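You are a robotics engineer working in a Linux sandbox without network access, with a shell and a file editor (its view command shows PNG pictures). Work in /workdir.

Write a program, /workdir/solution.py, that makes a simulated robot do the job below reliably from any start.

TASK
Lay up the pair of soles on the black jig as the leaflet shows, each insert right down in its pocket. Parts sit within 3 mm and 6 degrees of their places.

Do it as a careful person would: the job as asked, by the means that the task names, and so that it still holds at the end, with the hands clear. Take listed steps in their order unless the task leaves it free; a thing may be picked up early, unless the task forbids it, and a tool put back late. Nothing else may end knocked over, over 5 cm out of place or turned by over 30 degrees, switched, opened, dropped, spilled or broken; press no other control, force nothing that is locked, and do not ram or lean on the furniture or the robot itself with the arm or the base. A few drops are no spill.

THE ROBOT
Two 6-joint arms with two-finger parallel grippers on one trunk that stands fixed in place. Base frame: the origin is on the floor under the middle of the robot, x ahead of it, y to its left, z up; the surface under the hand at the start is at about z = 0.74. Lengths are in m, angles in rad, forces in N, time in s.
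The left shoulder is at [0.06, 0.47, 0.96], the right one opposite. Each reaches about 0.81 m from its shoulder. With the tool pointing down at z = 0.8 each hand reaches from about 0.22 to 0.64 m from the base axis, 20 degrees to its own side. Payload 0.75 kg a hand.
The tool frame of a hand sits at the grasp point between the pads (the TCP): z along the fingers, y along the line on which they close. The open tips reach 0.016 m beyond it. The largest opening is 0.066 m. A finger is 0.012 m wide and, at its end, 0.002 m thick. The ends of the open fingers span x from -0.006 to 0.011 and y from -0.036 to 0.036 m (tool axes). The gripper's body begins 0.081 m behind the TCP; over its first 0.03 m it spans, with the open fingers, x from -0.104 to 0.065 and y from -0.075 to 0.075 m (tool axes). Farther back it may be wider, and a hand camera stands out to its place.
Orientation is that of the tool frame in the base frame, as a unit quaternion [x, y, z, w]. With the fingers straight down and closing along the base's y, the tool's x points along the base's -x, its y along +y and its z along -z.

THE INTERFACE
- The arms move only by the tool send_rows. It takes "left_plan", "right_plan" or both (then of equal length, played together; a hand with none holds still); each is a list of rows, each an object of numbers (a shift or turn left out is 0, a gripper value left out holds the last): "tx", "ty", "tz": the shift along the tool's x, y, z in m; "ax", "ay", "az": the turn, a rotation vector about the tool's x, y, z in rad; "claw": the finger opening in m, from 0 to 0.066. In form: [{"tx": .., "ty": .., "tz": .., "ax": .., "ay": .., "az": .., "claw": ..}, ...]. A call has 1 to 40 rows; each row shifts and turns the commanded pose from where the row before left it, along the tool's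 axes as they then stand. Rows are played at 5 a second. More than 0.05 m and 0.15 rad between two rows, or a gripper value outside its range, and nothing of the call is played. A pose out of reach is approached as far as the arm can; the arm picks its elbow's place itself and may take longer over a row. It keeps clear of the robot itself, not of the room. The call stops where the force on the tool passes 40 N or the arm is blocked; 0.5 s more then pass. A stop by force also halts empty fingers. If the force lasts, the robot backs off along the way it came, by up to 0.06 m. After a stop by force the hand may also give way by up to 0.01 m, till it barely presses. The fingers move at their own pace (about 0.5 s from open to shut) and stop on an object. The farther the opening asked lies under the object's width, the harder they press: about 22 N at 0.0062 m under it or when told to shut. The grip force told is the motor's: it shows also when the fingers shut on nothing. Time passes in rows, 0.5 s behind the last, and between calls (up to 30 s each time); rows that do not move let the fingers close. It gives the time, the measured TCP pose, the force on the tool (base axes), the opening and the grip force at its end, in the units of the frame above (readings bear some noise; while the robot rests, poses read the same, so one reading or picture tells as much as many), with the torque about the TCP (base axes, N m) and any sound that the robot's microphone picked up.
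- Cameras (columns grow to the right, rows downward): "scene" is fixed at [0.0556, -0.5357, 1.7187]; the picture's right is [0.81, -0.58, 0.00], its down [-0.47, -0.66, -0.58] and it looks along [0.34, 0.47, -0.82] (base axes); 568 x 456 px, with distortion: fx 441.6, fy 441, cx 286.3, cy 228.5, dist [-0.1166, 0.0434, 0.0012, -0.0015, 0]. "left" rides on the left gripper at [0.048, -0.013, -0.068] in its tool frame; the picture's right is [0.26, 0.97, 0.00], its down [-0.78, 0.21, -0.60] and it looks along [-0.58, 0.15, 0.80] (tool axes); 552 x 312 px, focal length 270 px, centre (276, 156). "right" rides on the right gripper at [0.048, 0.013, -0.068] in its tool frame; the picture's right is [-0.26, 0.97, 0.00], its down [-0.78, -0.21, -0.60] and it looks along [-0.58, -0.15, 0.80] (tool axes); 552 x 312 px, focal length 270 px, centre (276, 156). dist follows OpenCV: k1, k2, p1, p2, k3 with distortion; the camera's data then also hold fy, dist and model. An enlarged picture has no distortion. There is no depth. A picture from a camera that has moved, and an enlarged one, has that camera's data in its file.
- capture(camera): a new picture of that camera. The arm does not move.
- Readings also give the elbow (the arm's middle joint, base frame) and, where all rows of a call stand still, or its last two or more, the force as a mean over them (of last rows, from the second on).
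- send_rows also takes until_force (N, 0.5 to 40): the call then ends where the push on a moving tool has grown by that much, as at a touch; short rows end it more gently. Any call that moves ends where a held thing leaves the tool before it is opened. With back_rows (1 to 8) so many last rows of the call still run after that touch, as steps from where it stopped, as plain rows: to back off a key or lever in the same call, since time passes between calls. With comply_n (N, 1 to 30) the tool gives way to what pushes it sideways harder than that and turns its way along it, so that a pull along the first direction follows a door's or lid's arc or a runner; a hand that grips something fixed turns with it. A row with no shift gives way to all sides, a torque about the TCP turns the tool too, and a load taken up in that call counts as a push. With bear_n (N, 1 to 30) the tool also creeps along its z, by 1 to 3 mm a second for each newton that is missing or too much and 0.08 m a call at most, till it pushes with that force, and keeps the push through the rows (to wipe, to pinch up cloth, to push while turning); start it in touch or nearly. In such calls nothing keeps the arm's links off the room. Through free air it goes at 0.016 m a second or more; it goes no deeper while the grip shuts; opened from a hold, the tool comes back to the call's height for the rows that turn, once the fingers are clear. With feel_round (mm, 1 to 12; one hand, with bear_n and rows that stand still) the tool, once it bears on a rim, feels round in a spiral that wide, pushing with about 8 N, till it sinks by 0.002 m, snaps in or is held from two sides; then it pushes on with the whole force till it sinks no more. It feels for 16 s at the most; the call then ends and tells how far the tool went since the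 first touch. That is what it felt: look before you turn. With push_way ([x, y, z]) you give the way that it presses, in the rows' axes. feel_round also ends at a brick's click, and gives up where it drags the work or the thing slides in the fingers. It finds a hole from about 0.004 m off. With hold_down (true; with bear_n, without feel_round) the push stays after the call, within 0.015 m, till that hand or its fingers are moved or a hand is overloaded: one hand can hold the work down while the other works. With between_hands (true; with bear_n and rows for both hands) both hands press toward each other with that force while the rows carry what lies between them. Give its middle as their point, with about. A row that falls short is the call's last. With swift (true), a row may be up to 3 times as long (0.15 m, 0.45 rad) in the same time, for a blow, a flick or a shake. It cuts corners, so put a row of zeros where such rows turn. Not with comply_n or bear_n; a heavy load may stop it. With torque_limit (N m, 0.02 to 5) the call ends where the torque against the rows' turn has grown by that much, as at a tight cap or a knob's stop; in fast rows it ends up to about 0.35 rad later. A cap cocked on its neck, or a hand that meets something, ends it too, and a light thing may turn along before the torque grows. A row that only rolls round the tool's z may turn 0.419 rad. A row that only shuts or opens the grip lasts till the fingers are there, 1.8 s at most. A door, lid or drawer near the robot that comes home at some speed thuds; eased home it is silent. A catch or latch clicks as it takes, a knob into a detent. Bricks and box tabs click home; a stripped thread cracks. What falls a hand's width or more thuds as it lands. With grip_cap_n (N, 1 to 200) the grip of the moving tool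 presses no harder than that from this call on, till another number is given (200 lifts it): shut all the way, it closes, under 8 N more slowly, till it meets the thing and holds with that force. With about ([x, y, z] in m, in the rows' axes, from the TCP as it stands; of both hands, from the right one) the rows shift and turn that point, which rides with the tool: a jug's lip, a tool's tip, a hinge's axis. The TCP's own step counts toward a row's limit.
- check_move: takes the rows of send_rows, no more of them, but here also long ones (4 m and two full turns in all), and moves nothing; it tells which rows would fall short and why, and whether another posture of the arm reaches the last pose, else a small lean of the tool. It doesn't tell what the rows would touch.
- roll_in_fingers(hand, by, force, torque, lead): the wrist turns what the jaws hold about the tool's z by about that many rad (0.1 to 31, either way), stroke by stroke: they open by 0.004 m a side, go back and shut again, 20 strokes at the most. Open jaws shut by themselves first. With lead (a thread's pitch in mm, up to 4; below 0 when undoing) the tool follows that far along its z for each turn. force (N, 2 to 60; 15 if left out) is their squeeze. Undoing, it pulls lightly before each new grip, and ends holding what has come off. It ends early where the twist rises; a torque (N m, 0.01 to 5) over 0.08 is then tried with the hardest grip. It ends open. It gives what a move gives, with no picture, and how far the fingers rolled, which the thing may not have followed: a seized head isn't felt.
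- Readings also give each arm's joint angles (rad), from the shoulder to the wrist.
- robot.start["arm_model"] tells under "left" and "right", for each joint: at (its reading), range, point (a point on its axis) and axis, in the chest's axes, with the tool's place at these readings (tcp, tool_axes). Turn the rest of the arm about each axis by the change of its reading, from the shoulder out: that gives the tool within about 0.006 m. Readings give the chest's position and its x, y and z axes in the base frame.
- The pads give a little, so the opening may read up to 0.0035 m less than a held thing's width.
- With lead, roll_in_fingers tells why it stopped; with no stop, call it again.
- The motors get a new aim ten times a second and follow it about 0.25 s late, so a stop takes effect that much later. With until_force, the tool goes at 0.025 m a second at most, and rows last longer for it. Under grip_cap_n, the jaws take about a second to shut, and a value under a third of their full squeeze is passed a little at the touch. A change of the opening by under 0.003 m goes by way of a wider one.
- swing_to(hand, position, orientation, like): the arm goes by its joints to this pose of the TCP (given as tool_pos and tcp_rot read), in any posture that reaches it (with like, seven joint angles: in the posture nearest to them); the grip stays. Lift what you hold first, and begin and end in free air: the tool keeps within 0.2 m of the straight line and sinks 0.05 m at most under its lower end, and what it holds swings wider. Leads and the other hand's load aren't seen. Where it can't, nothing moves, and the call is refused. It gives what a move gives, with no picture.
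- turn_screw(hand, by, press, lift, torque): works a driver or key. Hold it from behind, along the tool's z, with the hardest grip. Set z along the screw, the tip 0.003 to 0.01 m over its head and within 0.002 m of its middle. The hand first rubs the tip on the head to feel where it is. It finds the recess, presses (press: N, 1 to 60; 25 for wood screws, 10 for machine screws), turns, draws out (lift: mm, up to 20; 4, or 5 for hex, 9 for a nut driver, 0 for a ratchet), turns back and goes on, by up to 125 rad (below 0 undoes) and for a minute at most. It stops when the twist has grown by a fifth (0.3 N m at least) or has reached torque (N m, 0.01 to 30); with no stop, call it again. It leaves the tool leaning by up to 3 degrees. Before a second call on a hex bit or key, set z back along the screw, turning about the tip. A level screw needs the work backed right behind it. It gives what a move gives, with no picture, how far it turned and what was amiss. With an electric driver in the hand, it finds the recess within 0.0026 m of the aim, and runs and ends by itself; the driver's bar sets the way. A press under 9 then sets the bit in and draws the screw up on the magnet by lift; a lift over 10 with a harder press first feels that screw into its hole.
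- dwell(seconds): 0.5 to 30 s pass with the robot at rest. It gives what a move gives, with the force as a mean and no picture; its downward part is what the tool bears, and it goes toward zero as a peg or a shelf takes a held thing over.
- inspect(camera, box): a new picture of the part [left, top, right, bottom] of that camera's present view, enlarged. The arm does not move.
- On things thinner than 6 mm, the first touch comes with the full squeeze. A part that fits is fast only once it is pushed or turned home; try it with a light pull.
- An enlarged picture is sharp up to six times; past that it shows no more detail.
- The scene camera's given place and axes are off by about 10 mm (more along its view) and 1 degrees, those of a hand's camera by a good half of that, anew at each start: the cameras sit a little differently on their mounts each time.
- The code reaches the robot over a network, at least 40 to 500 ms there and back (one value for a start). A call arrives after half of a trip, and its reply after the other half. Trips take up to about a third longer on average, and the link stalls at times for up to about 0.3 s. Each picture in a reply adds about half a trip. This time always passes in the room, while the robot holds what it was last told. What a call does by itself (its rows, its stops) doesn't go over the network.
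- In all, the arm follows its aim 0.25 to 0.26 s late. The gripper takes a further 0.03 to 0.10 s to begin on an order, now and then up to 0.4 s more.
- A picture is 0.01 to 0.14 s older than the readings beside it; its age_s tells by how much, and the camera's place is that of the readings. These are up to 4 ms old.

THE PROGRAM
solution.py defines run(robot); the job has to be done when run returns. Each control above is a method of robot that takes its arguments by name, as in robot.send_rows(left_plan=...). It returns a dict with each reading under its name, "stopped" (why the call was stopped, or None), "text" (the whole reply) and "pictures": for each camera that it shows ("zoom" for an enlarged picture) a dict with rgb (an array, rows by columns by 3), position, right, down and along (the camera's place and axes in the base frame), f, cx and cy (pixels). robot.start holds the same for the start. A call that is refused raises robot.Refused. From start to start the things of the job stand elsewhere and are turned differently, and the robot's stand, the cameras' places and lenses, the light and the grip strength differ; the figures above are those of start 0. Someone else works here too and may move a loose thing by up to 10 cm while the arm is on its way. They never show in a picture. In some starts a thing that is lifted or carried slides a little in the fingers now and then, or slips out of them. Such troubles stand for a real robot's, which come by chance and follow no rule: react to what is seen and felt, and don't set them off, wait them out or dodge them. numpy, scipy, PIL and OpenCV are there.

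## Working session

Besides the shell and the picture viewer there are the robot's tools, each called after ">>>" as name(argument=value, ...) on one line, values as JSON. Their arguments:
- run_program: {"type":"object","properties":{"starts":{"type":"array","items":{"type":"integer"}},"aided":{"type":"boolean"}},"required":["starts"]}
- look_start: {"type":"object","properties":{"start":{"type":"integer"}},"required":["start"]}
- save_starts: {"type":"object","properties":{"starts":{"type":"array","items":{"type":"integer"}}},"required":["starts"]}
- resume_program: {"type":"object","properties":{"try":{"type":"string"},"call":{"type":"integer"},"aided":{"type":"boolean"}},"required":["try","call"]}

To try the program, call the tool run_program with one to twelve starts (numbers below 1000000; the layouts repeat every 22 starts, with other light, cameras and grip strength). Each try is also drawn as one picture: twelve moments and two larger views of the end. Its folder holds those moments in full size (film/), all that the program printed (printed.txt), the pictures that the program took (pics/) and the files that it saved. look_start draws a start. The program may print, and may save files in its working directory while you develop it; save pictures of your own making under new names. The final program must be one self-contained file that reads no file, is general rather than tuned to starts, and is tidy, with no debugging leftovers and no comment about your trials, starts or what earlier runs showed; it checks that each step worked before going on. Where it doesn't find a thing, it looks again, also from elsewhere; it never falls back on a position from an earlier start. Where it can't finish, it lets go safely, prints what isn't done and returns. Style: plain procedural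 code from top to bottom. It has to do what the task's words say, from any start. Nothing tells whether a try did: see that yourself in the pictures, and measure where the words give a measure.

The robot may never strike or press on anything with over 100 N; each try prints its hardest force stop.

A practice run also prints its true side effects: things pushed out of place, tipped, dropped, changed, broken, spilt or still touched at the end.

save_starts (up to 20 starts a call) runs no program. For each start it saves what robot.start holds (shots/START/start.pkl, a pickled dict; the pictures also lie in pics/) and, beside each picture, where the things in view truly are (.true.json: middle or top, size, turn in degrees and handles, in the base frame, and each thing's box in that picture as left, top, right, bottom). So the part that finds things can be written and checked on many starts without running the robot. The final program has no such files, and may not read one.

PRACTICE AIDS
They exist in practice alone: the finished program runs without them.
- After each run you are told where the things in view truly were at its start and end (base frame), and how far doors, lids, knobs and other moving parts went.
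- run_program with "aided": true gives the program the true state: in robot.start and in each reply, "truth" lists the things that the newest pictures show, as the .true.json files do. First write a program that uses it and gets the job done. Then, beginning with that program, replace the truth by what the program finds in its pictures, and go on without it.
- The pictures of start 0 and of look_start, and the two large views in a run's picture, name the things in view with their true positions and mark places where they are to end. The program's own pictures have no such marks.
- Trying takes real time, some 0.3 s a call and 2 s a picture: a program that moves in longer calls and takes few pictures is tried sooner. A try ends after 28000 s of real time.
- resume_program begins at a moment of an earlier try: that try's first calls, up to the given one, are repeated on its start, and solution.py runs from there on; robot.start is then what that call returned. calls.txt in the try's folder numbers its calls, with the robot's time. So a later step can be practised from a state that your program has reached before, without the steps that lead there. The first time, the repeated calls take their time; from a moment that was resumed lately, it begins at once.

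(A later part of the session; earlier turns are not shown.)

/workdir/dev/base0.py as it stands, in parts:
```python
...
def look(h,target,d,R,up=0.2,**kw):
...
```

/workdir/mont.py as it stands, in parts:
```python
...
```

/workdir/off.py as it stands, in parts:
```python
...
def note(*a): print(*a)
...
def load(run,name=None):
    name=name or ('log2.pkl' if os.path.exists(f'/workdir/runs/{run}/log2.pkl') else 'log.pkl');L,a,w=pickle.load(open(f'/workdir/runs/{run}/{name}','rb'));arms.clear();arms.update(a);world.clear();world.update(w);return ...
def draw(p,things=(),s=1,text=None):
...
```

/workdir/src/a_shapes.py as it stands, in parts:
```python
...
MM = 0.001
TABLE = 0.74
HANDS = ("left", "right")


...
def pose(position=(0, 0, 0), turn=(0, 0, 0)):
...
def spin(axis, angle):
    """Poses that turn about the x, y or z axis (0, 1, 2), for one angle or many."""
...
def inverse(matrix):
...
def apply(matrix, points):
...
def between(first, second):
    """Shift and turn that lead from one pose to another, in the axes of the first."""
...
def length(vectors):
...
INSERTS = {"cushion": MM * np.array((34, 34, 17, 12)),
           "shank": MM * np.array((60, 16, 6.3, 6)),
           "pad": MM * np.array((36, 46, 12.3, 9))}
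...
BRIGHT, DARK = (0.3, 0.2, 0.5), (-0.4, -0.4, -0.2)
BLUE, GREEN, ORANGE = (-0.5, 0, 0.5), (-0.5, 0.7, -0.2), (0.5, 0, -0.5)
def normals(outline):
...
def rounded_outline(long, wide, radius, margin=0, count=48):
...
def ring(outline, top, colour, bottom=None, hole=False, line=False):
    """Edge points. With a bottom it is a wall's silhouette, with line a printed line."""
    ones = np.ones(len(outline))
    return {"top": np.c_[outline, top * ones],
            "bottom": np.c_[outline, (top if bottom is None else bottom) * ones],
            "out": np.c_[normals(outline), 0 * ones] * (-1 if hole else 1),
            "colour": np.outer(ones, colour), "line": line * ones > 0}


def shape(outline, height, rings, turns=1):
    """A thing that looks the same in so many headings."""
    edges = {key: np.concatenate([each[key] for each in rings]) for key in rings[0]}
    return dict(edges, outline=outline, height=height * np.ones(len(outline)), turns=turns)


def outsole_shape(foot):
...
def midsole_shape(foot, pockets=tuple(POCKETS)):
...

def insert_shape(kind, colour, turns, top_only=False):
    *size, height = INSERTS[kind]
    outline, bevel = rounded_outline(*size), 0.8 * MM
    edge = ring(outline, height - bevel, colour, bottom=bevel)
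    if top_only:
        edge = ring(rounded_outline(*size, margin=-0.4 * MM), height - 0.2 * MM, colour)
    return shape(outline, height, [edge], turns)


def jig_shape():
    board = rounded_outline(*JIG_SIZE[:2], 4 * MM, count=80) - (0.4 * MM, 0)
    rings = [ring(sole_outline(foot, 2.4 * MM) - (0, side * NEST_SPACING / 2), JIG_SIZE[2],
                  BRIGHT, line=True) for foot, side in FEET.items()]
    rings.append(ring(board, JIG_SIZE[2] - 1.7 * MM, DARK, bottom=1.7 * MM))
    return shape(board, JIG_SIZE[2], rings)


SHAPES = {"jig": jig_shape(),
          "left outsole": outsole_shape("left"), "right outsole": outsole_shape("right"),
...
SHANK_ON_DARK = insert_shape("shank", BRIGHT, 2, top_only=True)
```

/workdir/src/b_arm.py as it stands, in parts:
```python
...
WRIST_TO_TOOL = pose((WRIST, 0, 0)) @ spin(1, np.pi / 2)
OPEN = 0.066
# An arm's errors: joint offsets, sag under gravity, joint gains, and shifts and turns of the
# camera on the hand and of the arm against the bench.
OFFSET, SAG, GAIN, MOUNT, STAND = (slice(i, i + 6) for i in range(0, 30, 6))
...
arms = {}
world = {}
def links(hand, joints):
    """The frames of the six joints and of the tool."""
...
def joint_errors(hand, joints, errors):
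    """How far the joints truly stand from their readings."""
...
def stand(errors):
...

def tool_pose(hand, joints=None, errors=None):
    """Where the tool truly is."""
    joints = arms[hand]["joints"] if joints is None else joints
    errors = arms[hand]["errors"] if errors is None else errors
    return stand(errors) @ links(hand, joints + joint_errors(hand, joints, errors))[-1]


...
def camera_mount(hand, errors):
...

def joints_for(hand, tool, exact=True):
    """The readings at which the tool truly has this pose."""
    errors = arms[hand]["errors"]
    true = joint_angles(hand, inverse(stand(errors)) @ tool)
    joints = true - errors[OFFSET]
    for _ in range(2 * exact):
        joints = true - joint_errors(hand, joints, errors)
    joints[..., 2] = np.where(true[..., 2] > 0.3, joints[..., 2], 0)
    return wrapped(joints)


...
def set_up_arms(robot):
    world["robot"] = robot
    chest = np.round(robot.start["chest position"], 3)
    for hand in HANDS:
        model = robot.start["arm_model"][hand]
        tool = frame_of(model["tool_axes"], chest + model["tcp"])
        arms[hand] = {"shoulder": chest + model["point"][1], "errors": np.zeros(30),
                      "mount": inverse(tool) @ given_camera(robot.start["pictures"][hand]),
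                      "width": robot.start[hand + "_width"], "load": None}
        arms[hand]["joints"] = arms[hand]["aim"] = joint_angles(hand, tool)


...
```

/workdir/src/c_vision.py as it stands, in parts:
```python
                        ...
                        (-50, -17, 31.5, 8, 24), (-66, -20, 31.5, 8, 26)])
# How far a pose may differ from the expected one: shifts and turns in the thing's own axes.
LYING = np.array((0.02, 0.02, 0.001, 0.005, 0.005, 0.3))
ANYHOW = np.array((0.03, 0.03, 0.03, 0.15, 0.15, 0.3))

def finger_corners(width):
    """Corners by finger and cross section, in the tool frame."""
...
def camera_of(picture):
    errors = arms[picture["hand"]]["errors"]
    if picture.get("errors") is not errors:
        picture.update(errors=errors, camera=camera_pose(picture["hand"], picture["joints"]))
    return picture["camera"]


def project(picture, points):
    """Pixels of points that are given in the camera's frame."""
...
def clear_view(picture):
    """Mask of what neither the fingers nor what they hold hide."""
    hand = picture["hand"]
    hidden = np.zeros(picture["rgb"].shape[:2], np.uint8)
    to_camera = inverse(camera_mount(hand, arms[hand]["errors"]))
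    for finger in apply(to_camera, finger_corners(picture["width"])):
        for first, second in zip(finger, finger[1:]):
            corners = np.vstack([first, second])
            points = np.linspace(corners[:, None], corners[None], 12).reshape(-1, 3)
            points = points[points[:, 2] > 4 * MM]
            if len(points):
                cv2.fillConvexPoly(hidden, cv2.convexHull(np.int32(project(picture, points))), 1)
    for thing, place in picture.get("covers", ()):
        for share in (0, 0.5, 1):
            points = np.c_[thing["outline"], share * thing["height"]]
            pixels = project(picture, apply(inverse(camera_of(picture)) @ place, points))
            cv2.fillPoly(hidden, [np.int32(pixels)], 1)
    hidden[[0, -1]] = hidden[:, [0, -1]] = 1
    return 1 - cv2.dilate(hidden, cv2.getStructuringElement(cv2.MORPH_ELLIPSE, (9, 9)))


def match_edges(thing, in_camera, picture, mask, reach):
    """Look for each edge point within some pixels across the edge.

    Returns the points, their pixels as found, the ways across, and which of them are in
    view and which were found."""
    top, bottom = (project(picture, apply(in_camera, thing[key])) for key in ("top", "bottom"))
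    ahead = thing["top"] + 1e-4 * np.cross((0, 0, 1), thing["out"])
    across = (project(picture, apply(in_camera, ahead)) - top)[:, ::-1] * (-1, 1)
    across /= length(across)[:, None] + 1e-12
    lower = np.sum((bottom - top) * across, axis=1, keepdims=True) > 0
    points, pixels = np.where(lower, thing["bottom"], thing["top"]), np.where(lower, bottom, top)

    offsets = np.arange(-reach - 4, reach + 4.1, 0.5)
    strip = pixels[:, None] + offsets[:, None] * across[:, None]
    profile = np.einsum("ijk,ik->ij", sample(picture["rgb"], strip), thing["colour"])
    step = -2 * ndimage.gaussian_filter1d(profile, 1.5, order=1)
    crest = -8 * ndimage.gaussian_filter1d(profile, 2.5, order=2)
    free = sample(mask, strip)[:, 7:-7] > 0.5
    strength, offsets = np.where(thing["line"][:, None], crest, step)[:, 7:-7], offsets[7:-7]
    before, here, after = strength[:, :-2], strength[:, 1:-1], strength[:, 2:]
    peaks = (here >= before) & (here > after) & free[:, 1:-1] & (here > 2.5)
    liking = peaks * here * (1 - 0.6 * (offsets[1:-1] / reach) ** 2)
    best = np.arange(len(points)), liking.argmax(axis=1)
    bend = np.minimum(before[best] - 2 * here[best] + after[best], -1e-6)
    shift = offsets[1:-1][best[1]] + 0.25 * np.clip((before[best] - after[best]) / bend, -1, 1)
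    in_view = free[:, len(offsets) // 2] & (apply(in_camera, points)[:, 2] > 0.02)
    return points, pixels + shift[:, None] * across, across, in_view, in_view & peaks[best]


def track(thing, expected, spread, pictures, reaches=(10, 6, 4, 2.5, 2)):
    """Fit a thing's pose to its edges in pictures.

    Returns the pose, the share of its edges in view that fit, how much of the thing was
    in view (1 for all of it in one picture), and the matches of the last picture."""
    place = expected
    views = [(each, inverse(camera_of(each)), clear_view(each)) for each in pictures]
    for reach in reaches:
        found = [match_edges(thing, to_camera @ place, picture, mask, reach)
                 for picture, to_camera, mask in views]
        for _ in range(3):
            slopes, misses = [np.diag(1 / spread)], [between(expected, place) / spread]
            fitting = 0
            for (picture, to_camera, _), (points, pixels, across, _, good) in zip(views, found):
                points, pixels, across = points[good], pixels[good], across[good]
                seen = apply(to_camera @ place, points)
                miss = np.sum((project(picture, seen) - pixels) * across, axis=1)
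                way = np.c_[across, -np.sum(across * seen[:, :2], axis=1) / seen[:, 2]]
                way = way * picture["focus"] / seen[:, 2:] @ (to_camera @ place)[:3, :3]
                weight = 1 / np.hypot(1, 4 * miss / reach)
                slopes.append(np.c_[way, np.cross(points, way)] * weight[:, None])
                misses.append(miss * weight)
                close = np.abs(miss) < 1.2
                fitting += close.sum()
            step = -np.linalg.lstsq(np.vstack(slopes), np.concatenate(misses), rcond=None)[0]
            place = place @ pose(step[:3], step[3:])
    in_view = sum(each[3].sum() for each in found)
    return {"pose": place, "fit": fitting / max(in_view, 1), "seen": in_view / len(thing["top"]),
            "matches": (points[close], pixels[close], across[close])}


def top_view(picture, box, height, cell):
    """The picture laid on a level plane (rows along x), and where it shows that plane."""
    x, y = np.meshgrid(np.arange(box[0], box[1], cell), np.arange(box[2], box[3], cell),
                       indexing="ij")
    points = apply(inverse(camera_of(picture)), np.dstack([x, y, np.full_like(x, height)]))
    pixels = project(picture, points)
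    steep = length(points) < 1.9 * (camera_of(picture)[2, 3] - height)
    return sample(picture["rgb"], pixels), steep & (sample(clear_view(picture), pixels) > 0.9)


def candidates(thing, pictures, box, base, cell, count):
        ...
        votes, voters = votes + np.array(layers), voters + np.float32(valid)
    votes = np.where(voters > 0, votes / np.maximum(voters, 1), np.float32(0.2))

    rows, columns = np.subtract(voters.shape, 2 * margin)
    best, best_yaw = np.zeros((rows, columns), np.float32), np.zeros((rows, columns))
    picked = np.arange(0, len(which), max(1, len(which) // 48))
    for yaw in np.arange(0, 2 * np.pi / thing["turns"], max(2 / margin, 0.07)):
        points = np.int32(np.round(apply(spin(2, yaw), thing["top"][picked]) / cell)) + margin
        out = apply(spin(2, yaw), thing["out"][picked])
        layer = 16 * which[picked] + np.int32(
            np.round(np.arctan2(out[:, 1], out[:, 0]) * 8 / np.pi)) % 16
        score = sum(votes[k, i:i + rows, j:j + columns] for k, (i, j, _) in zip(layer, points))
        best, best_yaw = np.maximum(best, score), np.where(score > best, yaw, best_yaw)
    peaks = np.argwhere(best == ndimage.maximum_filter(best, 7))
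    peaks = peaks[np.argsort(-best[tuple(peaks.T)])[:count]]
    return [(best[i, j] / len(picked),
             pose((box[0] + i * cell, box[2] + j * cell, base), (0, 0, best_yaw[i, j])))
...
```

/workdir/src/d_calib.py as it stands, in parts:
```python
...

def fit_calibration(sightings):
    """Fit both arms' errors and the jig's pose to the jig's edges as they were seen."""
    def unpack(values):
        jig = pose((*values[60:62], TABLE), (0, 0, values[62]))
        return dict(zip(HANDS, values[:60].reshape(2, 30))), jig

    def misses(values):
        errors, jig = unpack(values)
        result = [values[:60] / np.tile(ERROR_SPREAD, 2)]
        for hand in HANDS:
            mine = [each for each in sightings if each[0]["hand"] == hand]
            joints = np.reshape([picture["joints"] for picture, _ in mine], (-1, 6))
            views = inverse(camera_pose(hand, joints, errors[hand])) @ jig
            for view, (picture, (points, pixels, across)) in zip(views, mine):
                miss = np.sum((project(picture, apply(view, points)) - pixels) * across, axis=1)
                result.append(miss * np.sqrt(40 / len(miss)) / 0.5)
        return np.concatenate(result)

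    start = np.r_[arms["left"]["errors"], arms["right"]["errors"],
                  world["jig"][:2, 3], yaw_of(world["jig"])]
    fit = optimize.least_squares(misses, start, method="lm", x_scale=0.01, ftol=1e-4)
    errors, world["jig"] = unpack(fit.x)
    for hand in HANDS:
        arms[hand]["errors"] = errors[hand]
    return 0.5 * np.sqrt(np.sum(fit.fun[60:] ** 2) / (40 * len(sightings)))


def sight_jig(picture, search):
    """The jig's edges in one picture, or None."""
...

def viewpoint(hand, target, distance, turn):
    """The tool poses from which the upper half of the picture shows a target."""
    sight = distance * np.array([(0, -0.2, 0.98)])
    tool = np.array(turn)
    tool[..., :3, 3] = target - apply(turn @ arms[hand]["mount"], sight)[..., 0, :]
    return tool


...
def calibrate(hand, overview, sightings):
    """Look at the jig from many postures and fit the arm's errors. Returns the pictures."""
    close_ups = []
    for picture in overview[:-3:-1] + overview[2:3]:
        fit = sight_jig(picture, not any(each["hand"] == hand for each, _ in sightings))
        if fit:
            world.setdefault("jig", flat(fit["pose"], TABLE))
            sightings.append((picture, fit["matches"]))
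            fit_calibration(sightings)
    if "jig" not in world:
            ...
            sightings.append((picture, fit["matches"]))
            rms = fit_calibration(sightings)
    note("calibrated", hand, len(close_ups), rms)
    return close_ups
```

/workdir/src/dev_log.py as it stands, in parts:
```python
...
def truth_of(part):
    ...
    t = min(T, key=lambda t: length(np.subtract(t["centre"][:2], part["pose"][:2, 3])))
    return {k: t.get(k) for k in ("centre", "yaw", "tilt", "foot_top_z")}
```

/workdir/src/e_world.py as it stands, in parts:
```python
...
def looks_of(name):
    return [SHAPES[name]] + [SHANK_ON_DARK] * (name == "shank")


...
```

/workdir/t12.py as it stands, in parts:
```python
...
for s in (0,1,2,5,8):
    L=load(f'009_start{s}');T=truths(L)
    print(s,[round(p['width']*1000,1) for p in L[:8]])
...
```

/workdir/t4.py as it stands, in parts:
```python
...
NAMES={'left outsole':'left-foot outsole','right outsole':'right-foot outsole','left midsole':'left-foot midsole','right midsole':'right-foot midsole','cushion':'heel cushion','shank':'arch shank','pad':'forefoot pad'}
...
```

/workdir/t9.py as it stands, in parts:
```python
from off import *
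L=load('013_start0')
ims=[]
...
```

```bash
cd /workdir && cp -r src src_v1 && python - <<'E'
import re
def sub(f,a,b,n=1):
    t=open('src/'+f).read(); assert a in t,(f,a); open('src/'+f,'w').write(t.replace(a,b,n))
# shapes
sub('a_shapes.py','''"out": np.c_[normals(outline), 0 * ones] * (-1 if hole else 1),''','''"along": np.cross((0, 0, -1 if hole else 1), np.c_[normals(outline), 0 * ones]),''')
sub('a_shapes.py','''def shape(outline, height, rings, turns=1):
    """A thing that looks the same in so many headings."""
    edges = {key: np.concatenate([each[key] for each in rings]) for key in rings[0]}
    return dict(edges, outline=outline, height=height * np.ones(len(outline)), turns=turns)''',
'''def shape(outline, height, rings, turns=1, blur=1.2):
    """A thing that looks the same in so many headings, with edges true to so many pixels."""
    edges = {key: np.concatenate([each[key] for each in rings]) for key in rings[0]}
    return dict(edges, outline=outline, height=height * np.ones(len(outline)), turns=turns,
                blur=blur)''')
t=open('src/a_shapes.py').read()
a=t.index('def insert_shape');b=t.index('def jig_shape')
t=t[:a]+'''def insert_shape(kind, colour, top_only=False):
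    *size, height = INSERTS[kind]
    outline, bevel = rounded_outline(*size), 0.9 * MM
    edge = ring(outline, height - bevel, colour, bottom=bevel)
    if top_only:
        edge = ring(rounded_outline(*size, margin=-0.6 * MM), height - 0.3 * MM, colour)
    return shape(outline, height, [edge], 24 if kind == "cushion" else 2, blur=1.8)


'''+t[b:]
a=t.index('SHAPES = {"jig"')
t=t[:a]+'''def fingertips_shape():
    """Three edges of each open fingertip, in the tool frame."""
    ends = MM * np.array([((8.82, 3.59, 12.86), (11.98, 9.3, -1.58)),
                          ((1, 0, 15.75), (7, 0, 15.75)),
                          ((-9.51, 2.21, -7.35), (-2.63, 0.33, 12.29))]) + (0, OPEN / 2, 0)
    ends = np.concatenate([ends[:, ::-1], ends * (1, -1, 1)])
    points = np.concatenate([np.linspace(*pair, 8) for pair in ends])
    return {"top": points, "bottom": points, "along": np.repeat(np.diff(ends, axis=1)[:, 0], 8, 0),
            "colour": np.tile(DARK, (48, 1)), "line": np.zeros(48, bool), "blur": 1.2}


SHAPES = {"jig": jig_shape(),
          "left outsole": outsole_shape("left"), "right outsole": outsole_shape("right"),
          "left midsole": midsole_shape("left"), "right midsole": midsole_shape("right"),
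          "cushion": insert_shape("cushion", GREEN),
          "shank": insert_shape("shank", DARK),
          "pad": insert_shape("pad", ORANGE)}
# What shows of an insert in its pocket, and of a shank over dark ground.
TOPS = {"cushion": insert_shape("cushion", GREEN, top_only=True),
        "shank": insert_shape("shank", BRIGHT, top_only=True),
        "pad": insert_shape("pad", ORANGE, top_only=True)}


'''
t=t.replace('TABLE = 0.74\n','TABLE = 0.74\nOPEN = 0.066\n')
open('src/a_shapes.py','w').write(t)
sub('b_arm.py','OPEN = 0.066\n','')
# vision
sub('c_vision.py','''    ahead = thing["top"] + 1e-4 * np.cross((0, 0, 1), thing["out"])''','''    ahead = thing["top"] + 1e-4 * thing["along"]''')
sub('c_vision.py','''        out = apply(spin(2, yaw), thing["out"][picked])''','''        out = apply(spin(2, yaw - np.pi / 2), thing["along"][picked])''')
sub('c_vision.py','''    for finger in apply(to_camera, finger_corners(picture["width"])):''','''    for finger in apply(to_camera, finger_corners(picture["width"])) if picture["width"] else ():''')
t=open('src/c_vision.py').read()
a=t.index('def track');b=t.index('def top_view')
t=t[:a]+'''def track(thing, expected, spread, pictures, reaches=(10, 6, 4, 2.5, 2)):
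    """Fit a thing's pose to its edges in pictures, and how much wider it looks than it is.

    Returns the pose, the share of its edges in view that fit, how much of the thing was
    in view (1 for all of it in one picture), and the matches of the last picture."""
    place, wider, blur = expected, 0, thing["blur"]
    views = [(each, inverse(camera_of(each)), clear_view(each)) for each in pictures]
    for reach in np.maximum(reaches, np.round(3.3 * blur) / 2):
        found = [match_edges(thing, to_camera @ place, picture, mask, reach)
                 for picture, to_camera, mask in views]
        for _ in range(3):
            slopes = [np.diag(1 / spread)]
            misses, fitting = [np.r_[between(expected, place), wider] / spread], 0
            for (picture, to_camera, _), (points, pixels, across, _, good) in zip(views, found):
                points, pixels, across = points[good], pixels[good], across[good]
                seen = apply(to_camera @ place, points)
                scale = picture["focus"] / seen[:, 2]
                miss = np.sum((project(picture, seen) - pixels) * across, axis=1) + wider * scale
                way = np.c_[across, -np.sum(across * seen[:, :2], axis=1) / seen[:, 2]]
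                way = way * scale[:, None] @ (to_camera @ place)[:3, :3]
                weight = 1 / np.hypot(1, 4 * miss / reach) / blur
                slopes.append(np.c_[way, np.cross(points, way), scale] * weight[:, None])
                misses.append(miss * weight)
                close = np.abs(miss) < blur
                fitting += close.sum()
            step = -np.linalg.lstsq(np.vstack(slopes), np.concatenate(misses), rcond=None)[0]
            place, wider = place @ pose(step[:3], step[3:6]), wider + step[6]
    in_view = sum(each[3].sum() for each in found)
    return {"pose": place, "fit": fitting / max(in_view, 1), "seen": in_view / len(thing["top"]), "wider": wider,
            "matches": (points[close], pixels[close], across[close])}


'''+t[b:]
t=t.replace('''# How far a pose may differ from the expected one: shifts and turns in the thing's own axes.
LYING = np.array((0.02, 0.02, 0.001, 0.005, 0.005, 0.3))
ANYHOW = np.array((0.03, 0.03, 0.03, 0.15, 0.15, 0.3))''','''# How far a thing may be from where it is expected: shifts and turns in its own axes, and how
# much wider it may look.
FIXED = 1e-5
LYING = np.array((0.02, 0.02, 0.001, 0.005, 0.005, 0.3, FIXED))
ANYHOW = np.array((0.03, 0.03, 0.03, 0.15, 0.15, 0.3, FIXED))''')
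open('src/c_vision.py','w').write(t)
# calibration
sub('d_calib.py','''            for view, (picture, (points, pixels, across)) in zip(views, mine):
''','''            views = [*views, inverse(camera_mount(hand, errors[hand]))]
            for view, (picture, (points, pixels, across)) in zip(views, mine + arms[hand]["tips"]):
''')
sub('d_calib.py','''def viewpoint(hand''','''def sight_fingertips(hand, pictures):
    """Note where the fingertips lie in the picture, which ties the camera to them."""
    ground = np.percentile([picture["rgb"] for picture in pictures], 75, axis=0)
    picture = dict(pictures[0], rgb=60 * np.log(ground + 60), width=None)
    fit = track(fingertips_shape(), tool_pose(hand, picture["joints"]),
                np.repeat((0.006, 0.01, FIXED), (3, 3, 1)), [picture], (30, 20, 14, 10, 6, 4, 2))
    note("fingertips", hand, fit["fit"], between(tool_pose(hand, picture["joints"]), fit["pose"]) * 1000)
    arms[hand]["tips"] = [(picture, fit["matches"])] if fit["fit"] > 0.7 else []


def viewpoint(hand''')
sub('d_calib.py','''            rms = fit_calibration(sightings)
    note("calibrated", hand, len(close_ups), rms)''','''            fit_calibration(sightings)
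    sight_fingertips(hand, overview)
    rms = fit_calibration(sightings)
    note("calibrated", hand, len(close_ups), rms)''')
sub('b_arm.py','''"load": None}''','''"load": None, "tips": []}''')
sub('e_world.py','[SHANK_ON_DARK] * (name == "shank")','[TOPS["shank"]] * (name == "shank")')
E
cat > t13.py <<'E'
from off import *
import time
for s in map(int,sys.argv[1:]):
    L=load(f'009_start{s}');S=[]
    for h in HANDS: arms[h]['tips']=[]
    for p in L:
        if p['tag']=='jig' or L.index(p)%16 in (5,6) if False else p['tag']=='jig':
            f=sight_jig(p,False)
            if f: S.append((p,f['matches']))
    r0=fit_calibration(S);e0={h:arms[h]['errors'] for h in HANDS}
    for h in HANDS: sight_fingertips(h,[p for p in L if p['hand']==h and p['tag']=='survey'])
    r1=fit_calibration(S);print(s,len(S),r0,r1)
    for h in HANDS: sight_fingertips(h,[p for p in L if p['hand']==h and p['tag']=='survey'])
E
python t13.py 0 2 8
```

```text
fingertips left 1.0 [ 0.8634  0.9577 -1.3676  1.158   0.3167 -2.7044]
fingertips right 1.0 [-0.6719 -0.3283 -1.4395 -0.138   1.8381 -2.555 ]
0 18 0.20228324789163393 0.2497162058982854
fingertips left 1.0 [ 0.046   0.0201 -0.0225 -1.0421  0.6812  0.0391]
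fingertips right 1.0 [-0.0437 -0.0172  0.0259 -0.2496  0.908  -0.2903]
fingertips left 1.0 [-0.791  -0.7288  1.6476 -3.269   0.8701  6.3808]
fingertips right 1.0 [-0.0057  0.5349  0.2448  0.3378  1.0797 -2.7977]
2 18 0.18239556373511018 0.21523694525409304
fingertips left 1.0 [-0.0195 -0.0195 -0.0076  0.2978  0.4716 -0.0592]
fingertips right 1.0 [ 0.027   0.0082 -0.0351 -0.9899  1.0976 -0.1096]
fingertips left 1.0 [ 0.4614  1.3103 -0.0198  3.0728  0.0396 -5.4017]
fingertips right 1.0 [-0.6383 -0.6711 -1.0452  2.7466 -0.0888 -6.9183]
8 18 0.17791818381242802 0.24068687282326476
fingertips left 1.0 [ 0.0214  0.0298 -0.0114 -0.9416  0.0685  0.1796]
fingertips right 1.0 [-0.0349 -0.0154  0.0294  0.2744 -0.7137 -0.2858]
```

```bash
cd /workdir && cat > t13.py <<'E'
from off import *
def rms(S):
    r=[]
    for p,(pts,px,ac) in S:
        m=np.sum((project(p,apply(inverse(camera_of(p))@world['jig'],pts))-px)*ac,1);r.append(np.mean(m**2))
    return np.sqrt(np.mean(r))
note=lambda *a:None
import off;off.note=note
for s in map(int,sys.argv[1:]):
    L=load(f'009_start{s}');S=[];V=[]
    for h in HANDS: arms[h]['tips']=[]
    for p in L:
        f=sight_jig(p,False)
        if f: (S if p['tag']=='jig' else V).append((p,f['matches']))
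    fit_calibration(S);a=rms(S),rms(V)
    for h in HANDS: sight_fingertips(h,[p for p in L if p['hand']==h and p['tag']=='survey'])
    fit_calibration(S);print(s,len(V),np.round(a,3),np.round((rms(S),rms(V)),3))
E
python t13.py 0 1 2 3 5 8
```

```text
0 7 [0.202 0.599] [0.246 0.524]
1 6 [0.232 0.466] [0.265 0.721]
2 5 [0.182 0.456] [0.208 0.379]
3 6 [0.195 0.668] [0.241 0.884]
5 6 [0.182 0.287] [0.226 0.909]
8 6 [0.178 0.59 ] [0.234 0.491]
```

```bash
cd /workdir && python - <<'E'
def sub(f,a,b,n=1):
    t=open('src/'+f).read(); assert a in t,(f,a); open('src/'+f,'w').write(t.replace(a,b,n))
sub('d_calib.py','''            views = [*views, inverse(camera_mount(hand, errors[hand]))]
            for view, (picture, (points, pixels, across)) in zip(views, mine + arms[hand]["tips"]):
''','''            for view, (picture, (points, pixels, across)) in zip(views, mine):
''')
t=open('src/d_calib.py').read()
a=t.index('def sight_fingertips');b=t.index('def viewpoint(hand')
t=t[:a]+'''def sight_fingertips(hand, pictures):
    """Measure where the open fingertips lie before the camera."""
    ground = np.percentile([picture["rgb"] for picture in pictures], 75, axis=0)
    picture = dict(pictures[0], rgb=60 * np.log(ground + 60), width=None)
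    expected = tool_pose(hand, picture["joints"])
    fit = track(fingertips_shape(), expected, np.repeat((0.003, 0.003, FIXED), (3, 3, 1)),
                [picture], (14, 10, 6, 4, 2))
    note("fingertips", hand, fit["fit"], between(expected, fit["pose"]) * 1000)
    if fit["fit"] > 0.7:
        arms[hand]["tips"] = arms[hand]["tips"] @ inverse(expected) @ fit["pose"]


'''+t[b:]
t=t.replace('''            fit_calibration(sightings)
    sight_fingertips(hand, overview)
    rms = fit_calibration(sightings)
''','''            rms = fit_calibration(sightings)
''')
open('src/d_calib.py','w').write(t)
sub('b_arm.py','"tips": []','"tips": np.eye(4)')
t=open('src/b_arm.py').read()
a=t.index('def tool_pose');b=t.index('def joints_for')
t=t[:a]+'''def hand_pose(hand, joints, errors):
    return stand(errors) @ links(hand, joints + joint_errors(hand, joints, errors))[-1]


def tool_pose(hand, joints=None):
    """Where the tool truly is."""
    arm = arms[hand]
    return hand_pose(hand, arm["joints"] if joints is None else joints, arm["errors"]) @ arm["tips"]


def camera_pose(hand, joints, errors):
    mount = arms[hand]["mount"] @ pose(errors[MOUNT][:3], errors[MOUNT][3:])
    return hand_pose(hand, joints, errors) @ mount


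'''+t[b:]
t=t.replace('inverse(stand(errors)) @ tool)','inverse(stand(errors)) @ tool @ inverse(arms[hand]["tips"]))')
open('src/b_arm.py','w').write(t)
sub('c_vision.py','camera_pose(picture["hand"], picture["joints"]))','camera_pose(picture["hand"], picture["joints"], errors))')
sub('c_vision.py','''    hand = picture["hand"]
    hidden =''','''    hidden =''')
sub('c_vision.py','''    to_camera = inverse(camera_mount(hand, arms[hand]["errors"]))
    for finger in apply(to_camera, finger_corners(picture["width"])) if picture["width"] else ():''','''    to_camera = inverse(camera_of(picture))
    tool = to_camera @ tool_pose(picture["hand"], picture["joints"])
    for finger in () if picture["width"] is None else apply(tool, finger_corners(picture["width"])):''')
sub('c_vision.py','apply(inverse(camera_of(picture)) @ place, points))\n            cv2.fillPoly','apply(to_camera @ place, points))\n            cv2.fillPoly')
sub('../off.py','arms.update(a);','arms.update(a);[(v.update(tips=np.eye(4)) if "tips" not in v else 0) for v in arms.values()];')
E
cat > t14.py <<'E'
from off import *
from t4 import NAMES
L=load('013_start0')
for h in HANDS: sight_fingertips(h,[p for p in L if p['hand']==h and p['tag']=='survey'])
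SP={'cushion':np.array((.02,.02,.02,FIXED,FIXED,FIXED,.001)),'shank':np.array((.02,.02,.02,FIXED,.3,.3,.001))}
for i,nm in [(32,'shank'),(34,'shank'),(72,'cushion'),(75,'cushion'),(77,'cushion'),(79,'cushion'),(85,'cushion'),(87,'cushion'),(36,'right outsole'),(41,'right outsole'),(47,'left outsole'),(53,'right midsole'),(61,'left midsole'),(64,'left midsole')]:
    p=L[i];T=[t for t in p['truth'] if t['name']==NAMES[nm]]
    t=min(T,key=lambda t:length(np.subtract(t['centre'],tool_pose(p['hand'],p['joints'])[:3,3])))
    g=pose((*t['centre'][:2],t['foot_top_z'][0]),(0,0,np.radians(t['yaw'])))
    for P in (L[i:i+1],L[i:i+2]):
      for th in looks_of(nm):
        f=track(th,g,SP.get(nm,ANYHOW),P,(20,14,10,6,4,2.5,2))
        print(i,nm,len(P),f"fit {f['fit']:.2f} seen {f['seen']:.2f} wider {f['wider']*1000:.2f}",(between(g,f['pose'])*1000).round(1))
E
python t14.py
```

```text
fingertips left 1.0 [ 0.5911  1.1447 -0.3387  0.9829  0.0353 -1.6109]
fingertips right 1.0 [-0.7753 -0.6446 -1.8706  0.4274  0.2318 -1.1826]
32 shank 1 fit 0.44 seen 1.00 wider 0.84 [  0.6   1.5  17.2  -0.   49.3 -18.7]
32 shank 1 fit 1.00 seen 1.00 wider -0.28 [ -1.8  -0.5  -0.9  -0.   13.7 -12.7]
32 shank 2 fit 0.56 seen 2.00 wider 0.79 [ -2.4  -1.1  -0.8  -0.  -31.9  -5.3]
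32 shank 2 fit 1.00 seen 2.00 wider -0.44 [ -1.9  -0.4   0.   -0.   27.4 -13.1]
34 shank 1 fit 0.33 seen 0.69 wider 0.35 [ -1.2  -1.6   7.5   0.  -20.3 -10.3]
34 shank 1 fit 1.00 seen 0.69 wider -0.46 [ -1.6  -0.8  -0.1  -0.   18.  -10.9]
34 shank 2 fit 0.52 seen 1.69 wider 0.52 [ -2.2  -1.2  -0.   -0.  -43.8 -14.1]
34 shank 2 fit 1.00 seen 1.69 wider -0.53 [ -1.7  -0.8   0.4  -0.   19.7 -11.2]
72 cushion 1 fit 1.00 seen 1.00 wider -0.08 [ 1.6  0.3 -5.2  0.   0.  -0. ]
72 cushion 2 fit 1.00 seen 2.00 wider -0.93 [ 0.2 -2.3  4.6  0.   0.  -0. ]
75 cushion 1 fit 1.00 seen 1.00 wider -0.10 [-0.8 -1.9 -4.2 -0.  -0.  -0. ]
75 cushion 2 fit 1.00 seen 2.00 wider -0.41 [-0.9 -1.4  0.3  0.  -0.  -0. ]
77 cushion 1 fit 1.00 seen 1.00 wider -0.06 [ 1.5 -0.8 -5.6 -0.   0.  -0. ]
77 cushion 2 fit 1.00 seen 2.00 wider -0.78 [-1.2 -1.3  2.9 -0.  -0.  -0. ]
79 cushion 1 fit 1.00 seen 1.00 wider -0.10 [ 1.9 -0.4 -5.6 -0.   0.  -0. ]
79 cushion 2 fit 0.95 seen 2.00 wider -0.81 [-1.6 -1.6  3.3 -0.  -0.  -0. ]
85 cushion 1 fit 1.00 seen 1.00 wider -0.20 [ 3.5  3.5 -6.6  0.  -0.   0. ]
85 cushion 2 fit 1.00 seen 2.00 wider -0.92 [ 1.   2.7  3.6 -0.  -0.   0. ]
87 cushion 1 fit 1.00 seen 1.00 wider -0.44 [  4.5   8.9 -11.4  -0.    0.    0. ]
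87 cushion 2 fit 0.92 seen 2.00 wider -0.76 [ 0.7  3.6  0.1  0.  -0.   0. ]
36 right outsole 1 fit 0.97 seen 0.86 wider -0.00 [  3.3   3.8  -3.   15.3   5.9 -10.9]
36 right outsole 2 fit 0.97 seen 1.50 wider -0.00 [  3.3   3.7  -3.    9.1   2.6 -12.4]
41 right outsole 1 fit 0.94 seen 0.43 wider 0.00 [-1.  -0.7 -0.6 -1.1 18.1 -3.6]
41 right outsole 2 fit 0.88 seen 0.96 wider 0.00 [-0.9 -0.6 -0.2  1.8 14.9 -3.4]
47 left outsole 1 fit 1.00 seen 0.68 wider -0.00 [ 2.2 -3.2 -0.5 -4.3  9.2 -8.2]
47 left outsole 2 fit 0.98 seen 1.29 wider -0.00 [ 2.2 -3.1 -0.7  1.  10.9 -8.8]
53 right midsole 1 fit 1.00 seen 0.65 wider -0.00 [-1.5 -0.8 -0.5 -2.7  0.3 -3.6]
53 right midsole 2 fit 1.00 seen 1.39 wider -0.00 [-1.5 -0.9 -0.3  0.2  0.4 -5. ]
61 left midsole 1 fit 1.00 seen 0.45 wider 0.00 [  1.    0.3   0.3  -4.3 -11.   -1. ]
61 left midsole 2 fit 1.00 seen 0.97 wider -0.00 [ 0.7  0.3 -0.3  2.7 -6.  -2.7]
64 left midsole 1 fit 1.00 seen 0.70 wider -0.00 [  0.1  -2.3  -0.6  -0.2  -4.8 -12.2]
64 left midsole 2 fit 1.00 seen 1.32 wider -0.00 [  0.2  -2.   -0.8  10.2  -2.3 -12.1]
```

```bash
cd /workdir && cat > t14.py <<'E'
from off import *
from t4 import NAMES
L=load('013_start0')
SP={'cushion':np.array((.02,.02,.02,FIXED,FIXED,FIXED,.001)),'shank':np.array((.02,.02,.02,FIXED,.3,.3,.001))}
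for i,nm in [(72,'cushion'),(75,'cushion'),(77,'cushion'),(79,'cushion'),(85,'cushion'),(87,'cushion')]:
    p=L[i];T=[t for t in p['truth'] if t['name']==NAMES[nm]]
    t=min(T,key=lambda t:length(np.subtract(t['centre'],tool_pose(p['hand'],p['joints'])[:3,3])))
    g=pose((*t['centre'][:2],t['foot_top_z'][0]),(0,0,np.radians(t['yaw'])))
    o=''
    for log in (0,10,40):
      P=[dict(q,rgb=(110+log)*np.log(q['rgb']+np.float32(log))) if log else q for q in L[i:i+2]]
      for th in (SHAPES[nm],TOPS[nm]):
        f=track(th,g,SP.get(nm,ANYHOW),P,(20,14,10,6,4,2.5,2))
        o+=f"| {f['fit']:.2f} w {f['wider']*1000:5.2f} z {between(g,f['pose'])[2]*1000:4.1f} "
    print(i,o,(camera_of(L[i])[:3,3]-g[:3,3]).round(3),(camera_of(L[i+1])[:3,3]-g[:3,3]).round(3))
E
python t14.py
```

```text
72 | 1.00 w -0.93 z  4.6 | 1.00 w  0.34 z -0.6 | 1.00 w -0.87 z  5.0 | 1.00 w  0.53 z -1.1 | 1.00 w -0.88 z  4.8 | 1.00 w  0.51 z -1.2  [ 0.029 -0.044  0.186] [ 0.008 -0.017  0.14 ]
75 | 1.00 w -0.41 z  0.3 | 1.00 w  0.35 z -1.0 | 1.00 w -0.38 z  0.5 | 1.00 w  0.35 z -0.7 | 1.00 w -0.38 z  0.5 | 1.00 w  0.36 z -0.8  [-0.017 -0.015  0.187] [ 0.016 -0.019  0.142]
77 | 1.00 w -0.78 z  2.9 | 1.00 w  0.34 z -0.8 | 1.00 w -0.68 z  2.7 | 1.00 w  0.46 z -1.1 | 1.00 w -0.69 z  2.7 | 1.00 w  0.45 z -1.2  [ 0.022 -0.045  0.17 ] [-0.001 -0.02   0.141]
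79 | 0.95 w -0.81 z  3.3 | 1.00 w  0.42 z -0.8 | 1.00 w -0.84 z  4.0 | 1.00 w  0.53 z -0.9 | 1.00 w -0.87 z  4.1 | 1.00 w  0.54 z -1.3  [ 0.033 -0.047  0.165] [ 0.01  -0.022  0.139]
85 | 1.00 w -0.92 z  3.6 | 1.00 w  0.16 z -0.7 | 1.00 w -0.88 z  3.6 | 1.00 w  0.23 z -0.9 | 1.00 w -0.89 z  3.7 | 1.00 w  0.23 z -0.9  [-0.028  0.033  0.2  ] [-0.003  0.014  0.156]
87 | 0.92 w -0.76 z  0.1 | 1.00 w  0.05 z  0.3 | 0.98 w -0.82 z  0.4 | 0.99 w  0.26 z -1.0 | 0.96 w -0.82 z  0.4 | 1.00 w  0.25 z -0.9  [-0.057  0.054  0.186] [-0.019  0.029  0.145]
```

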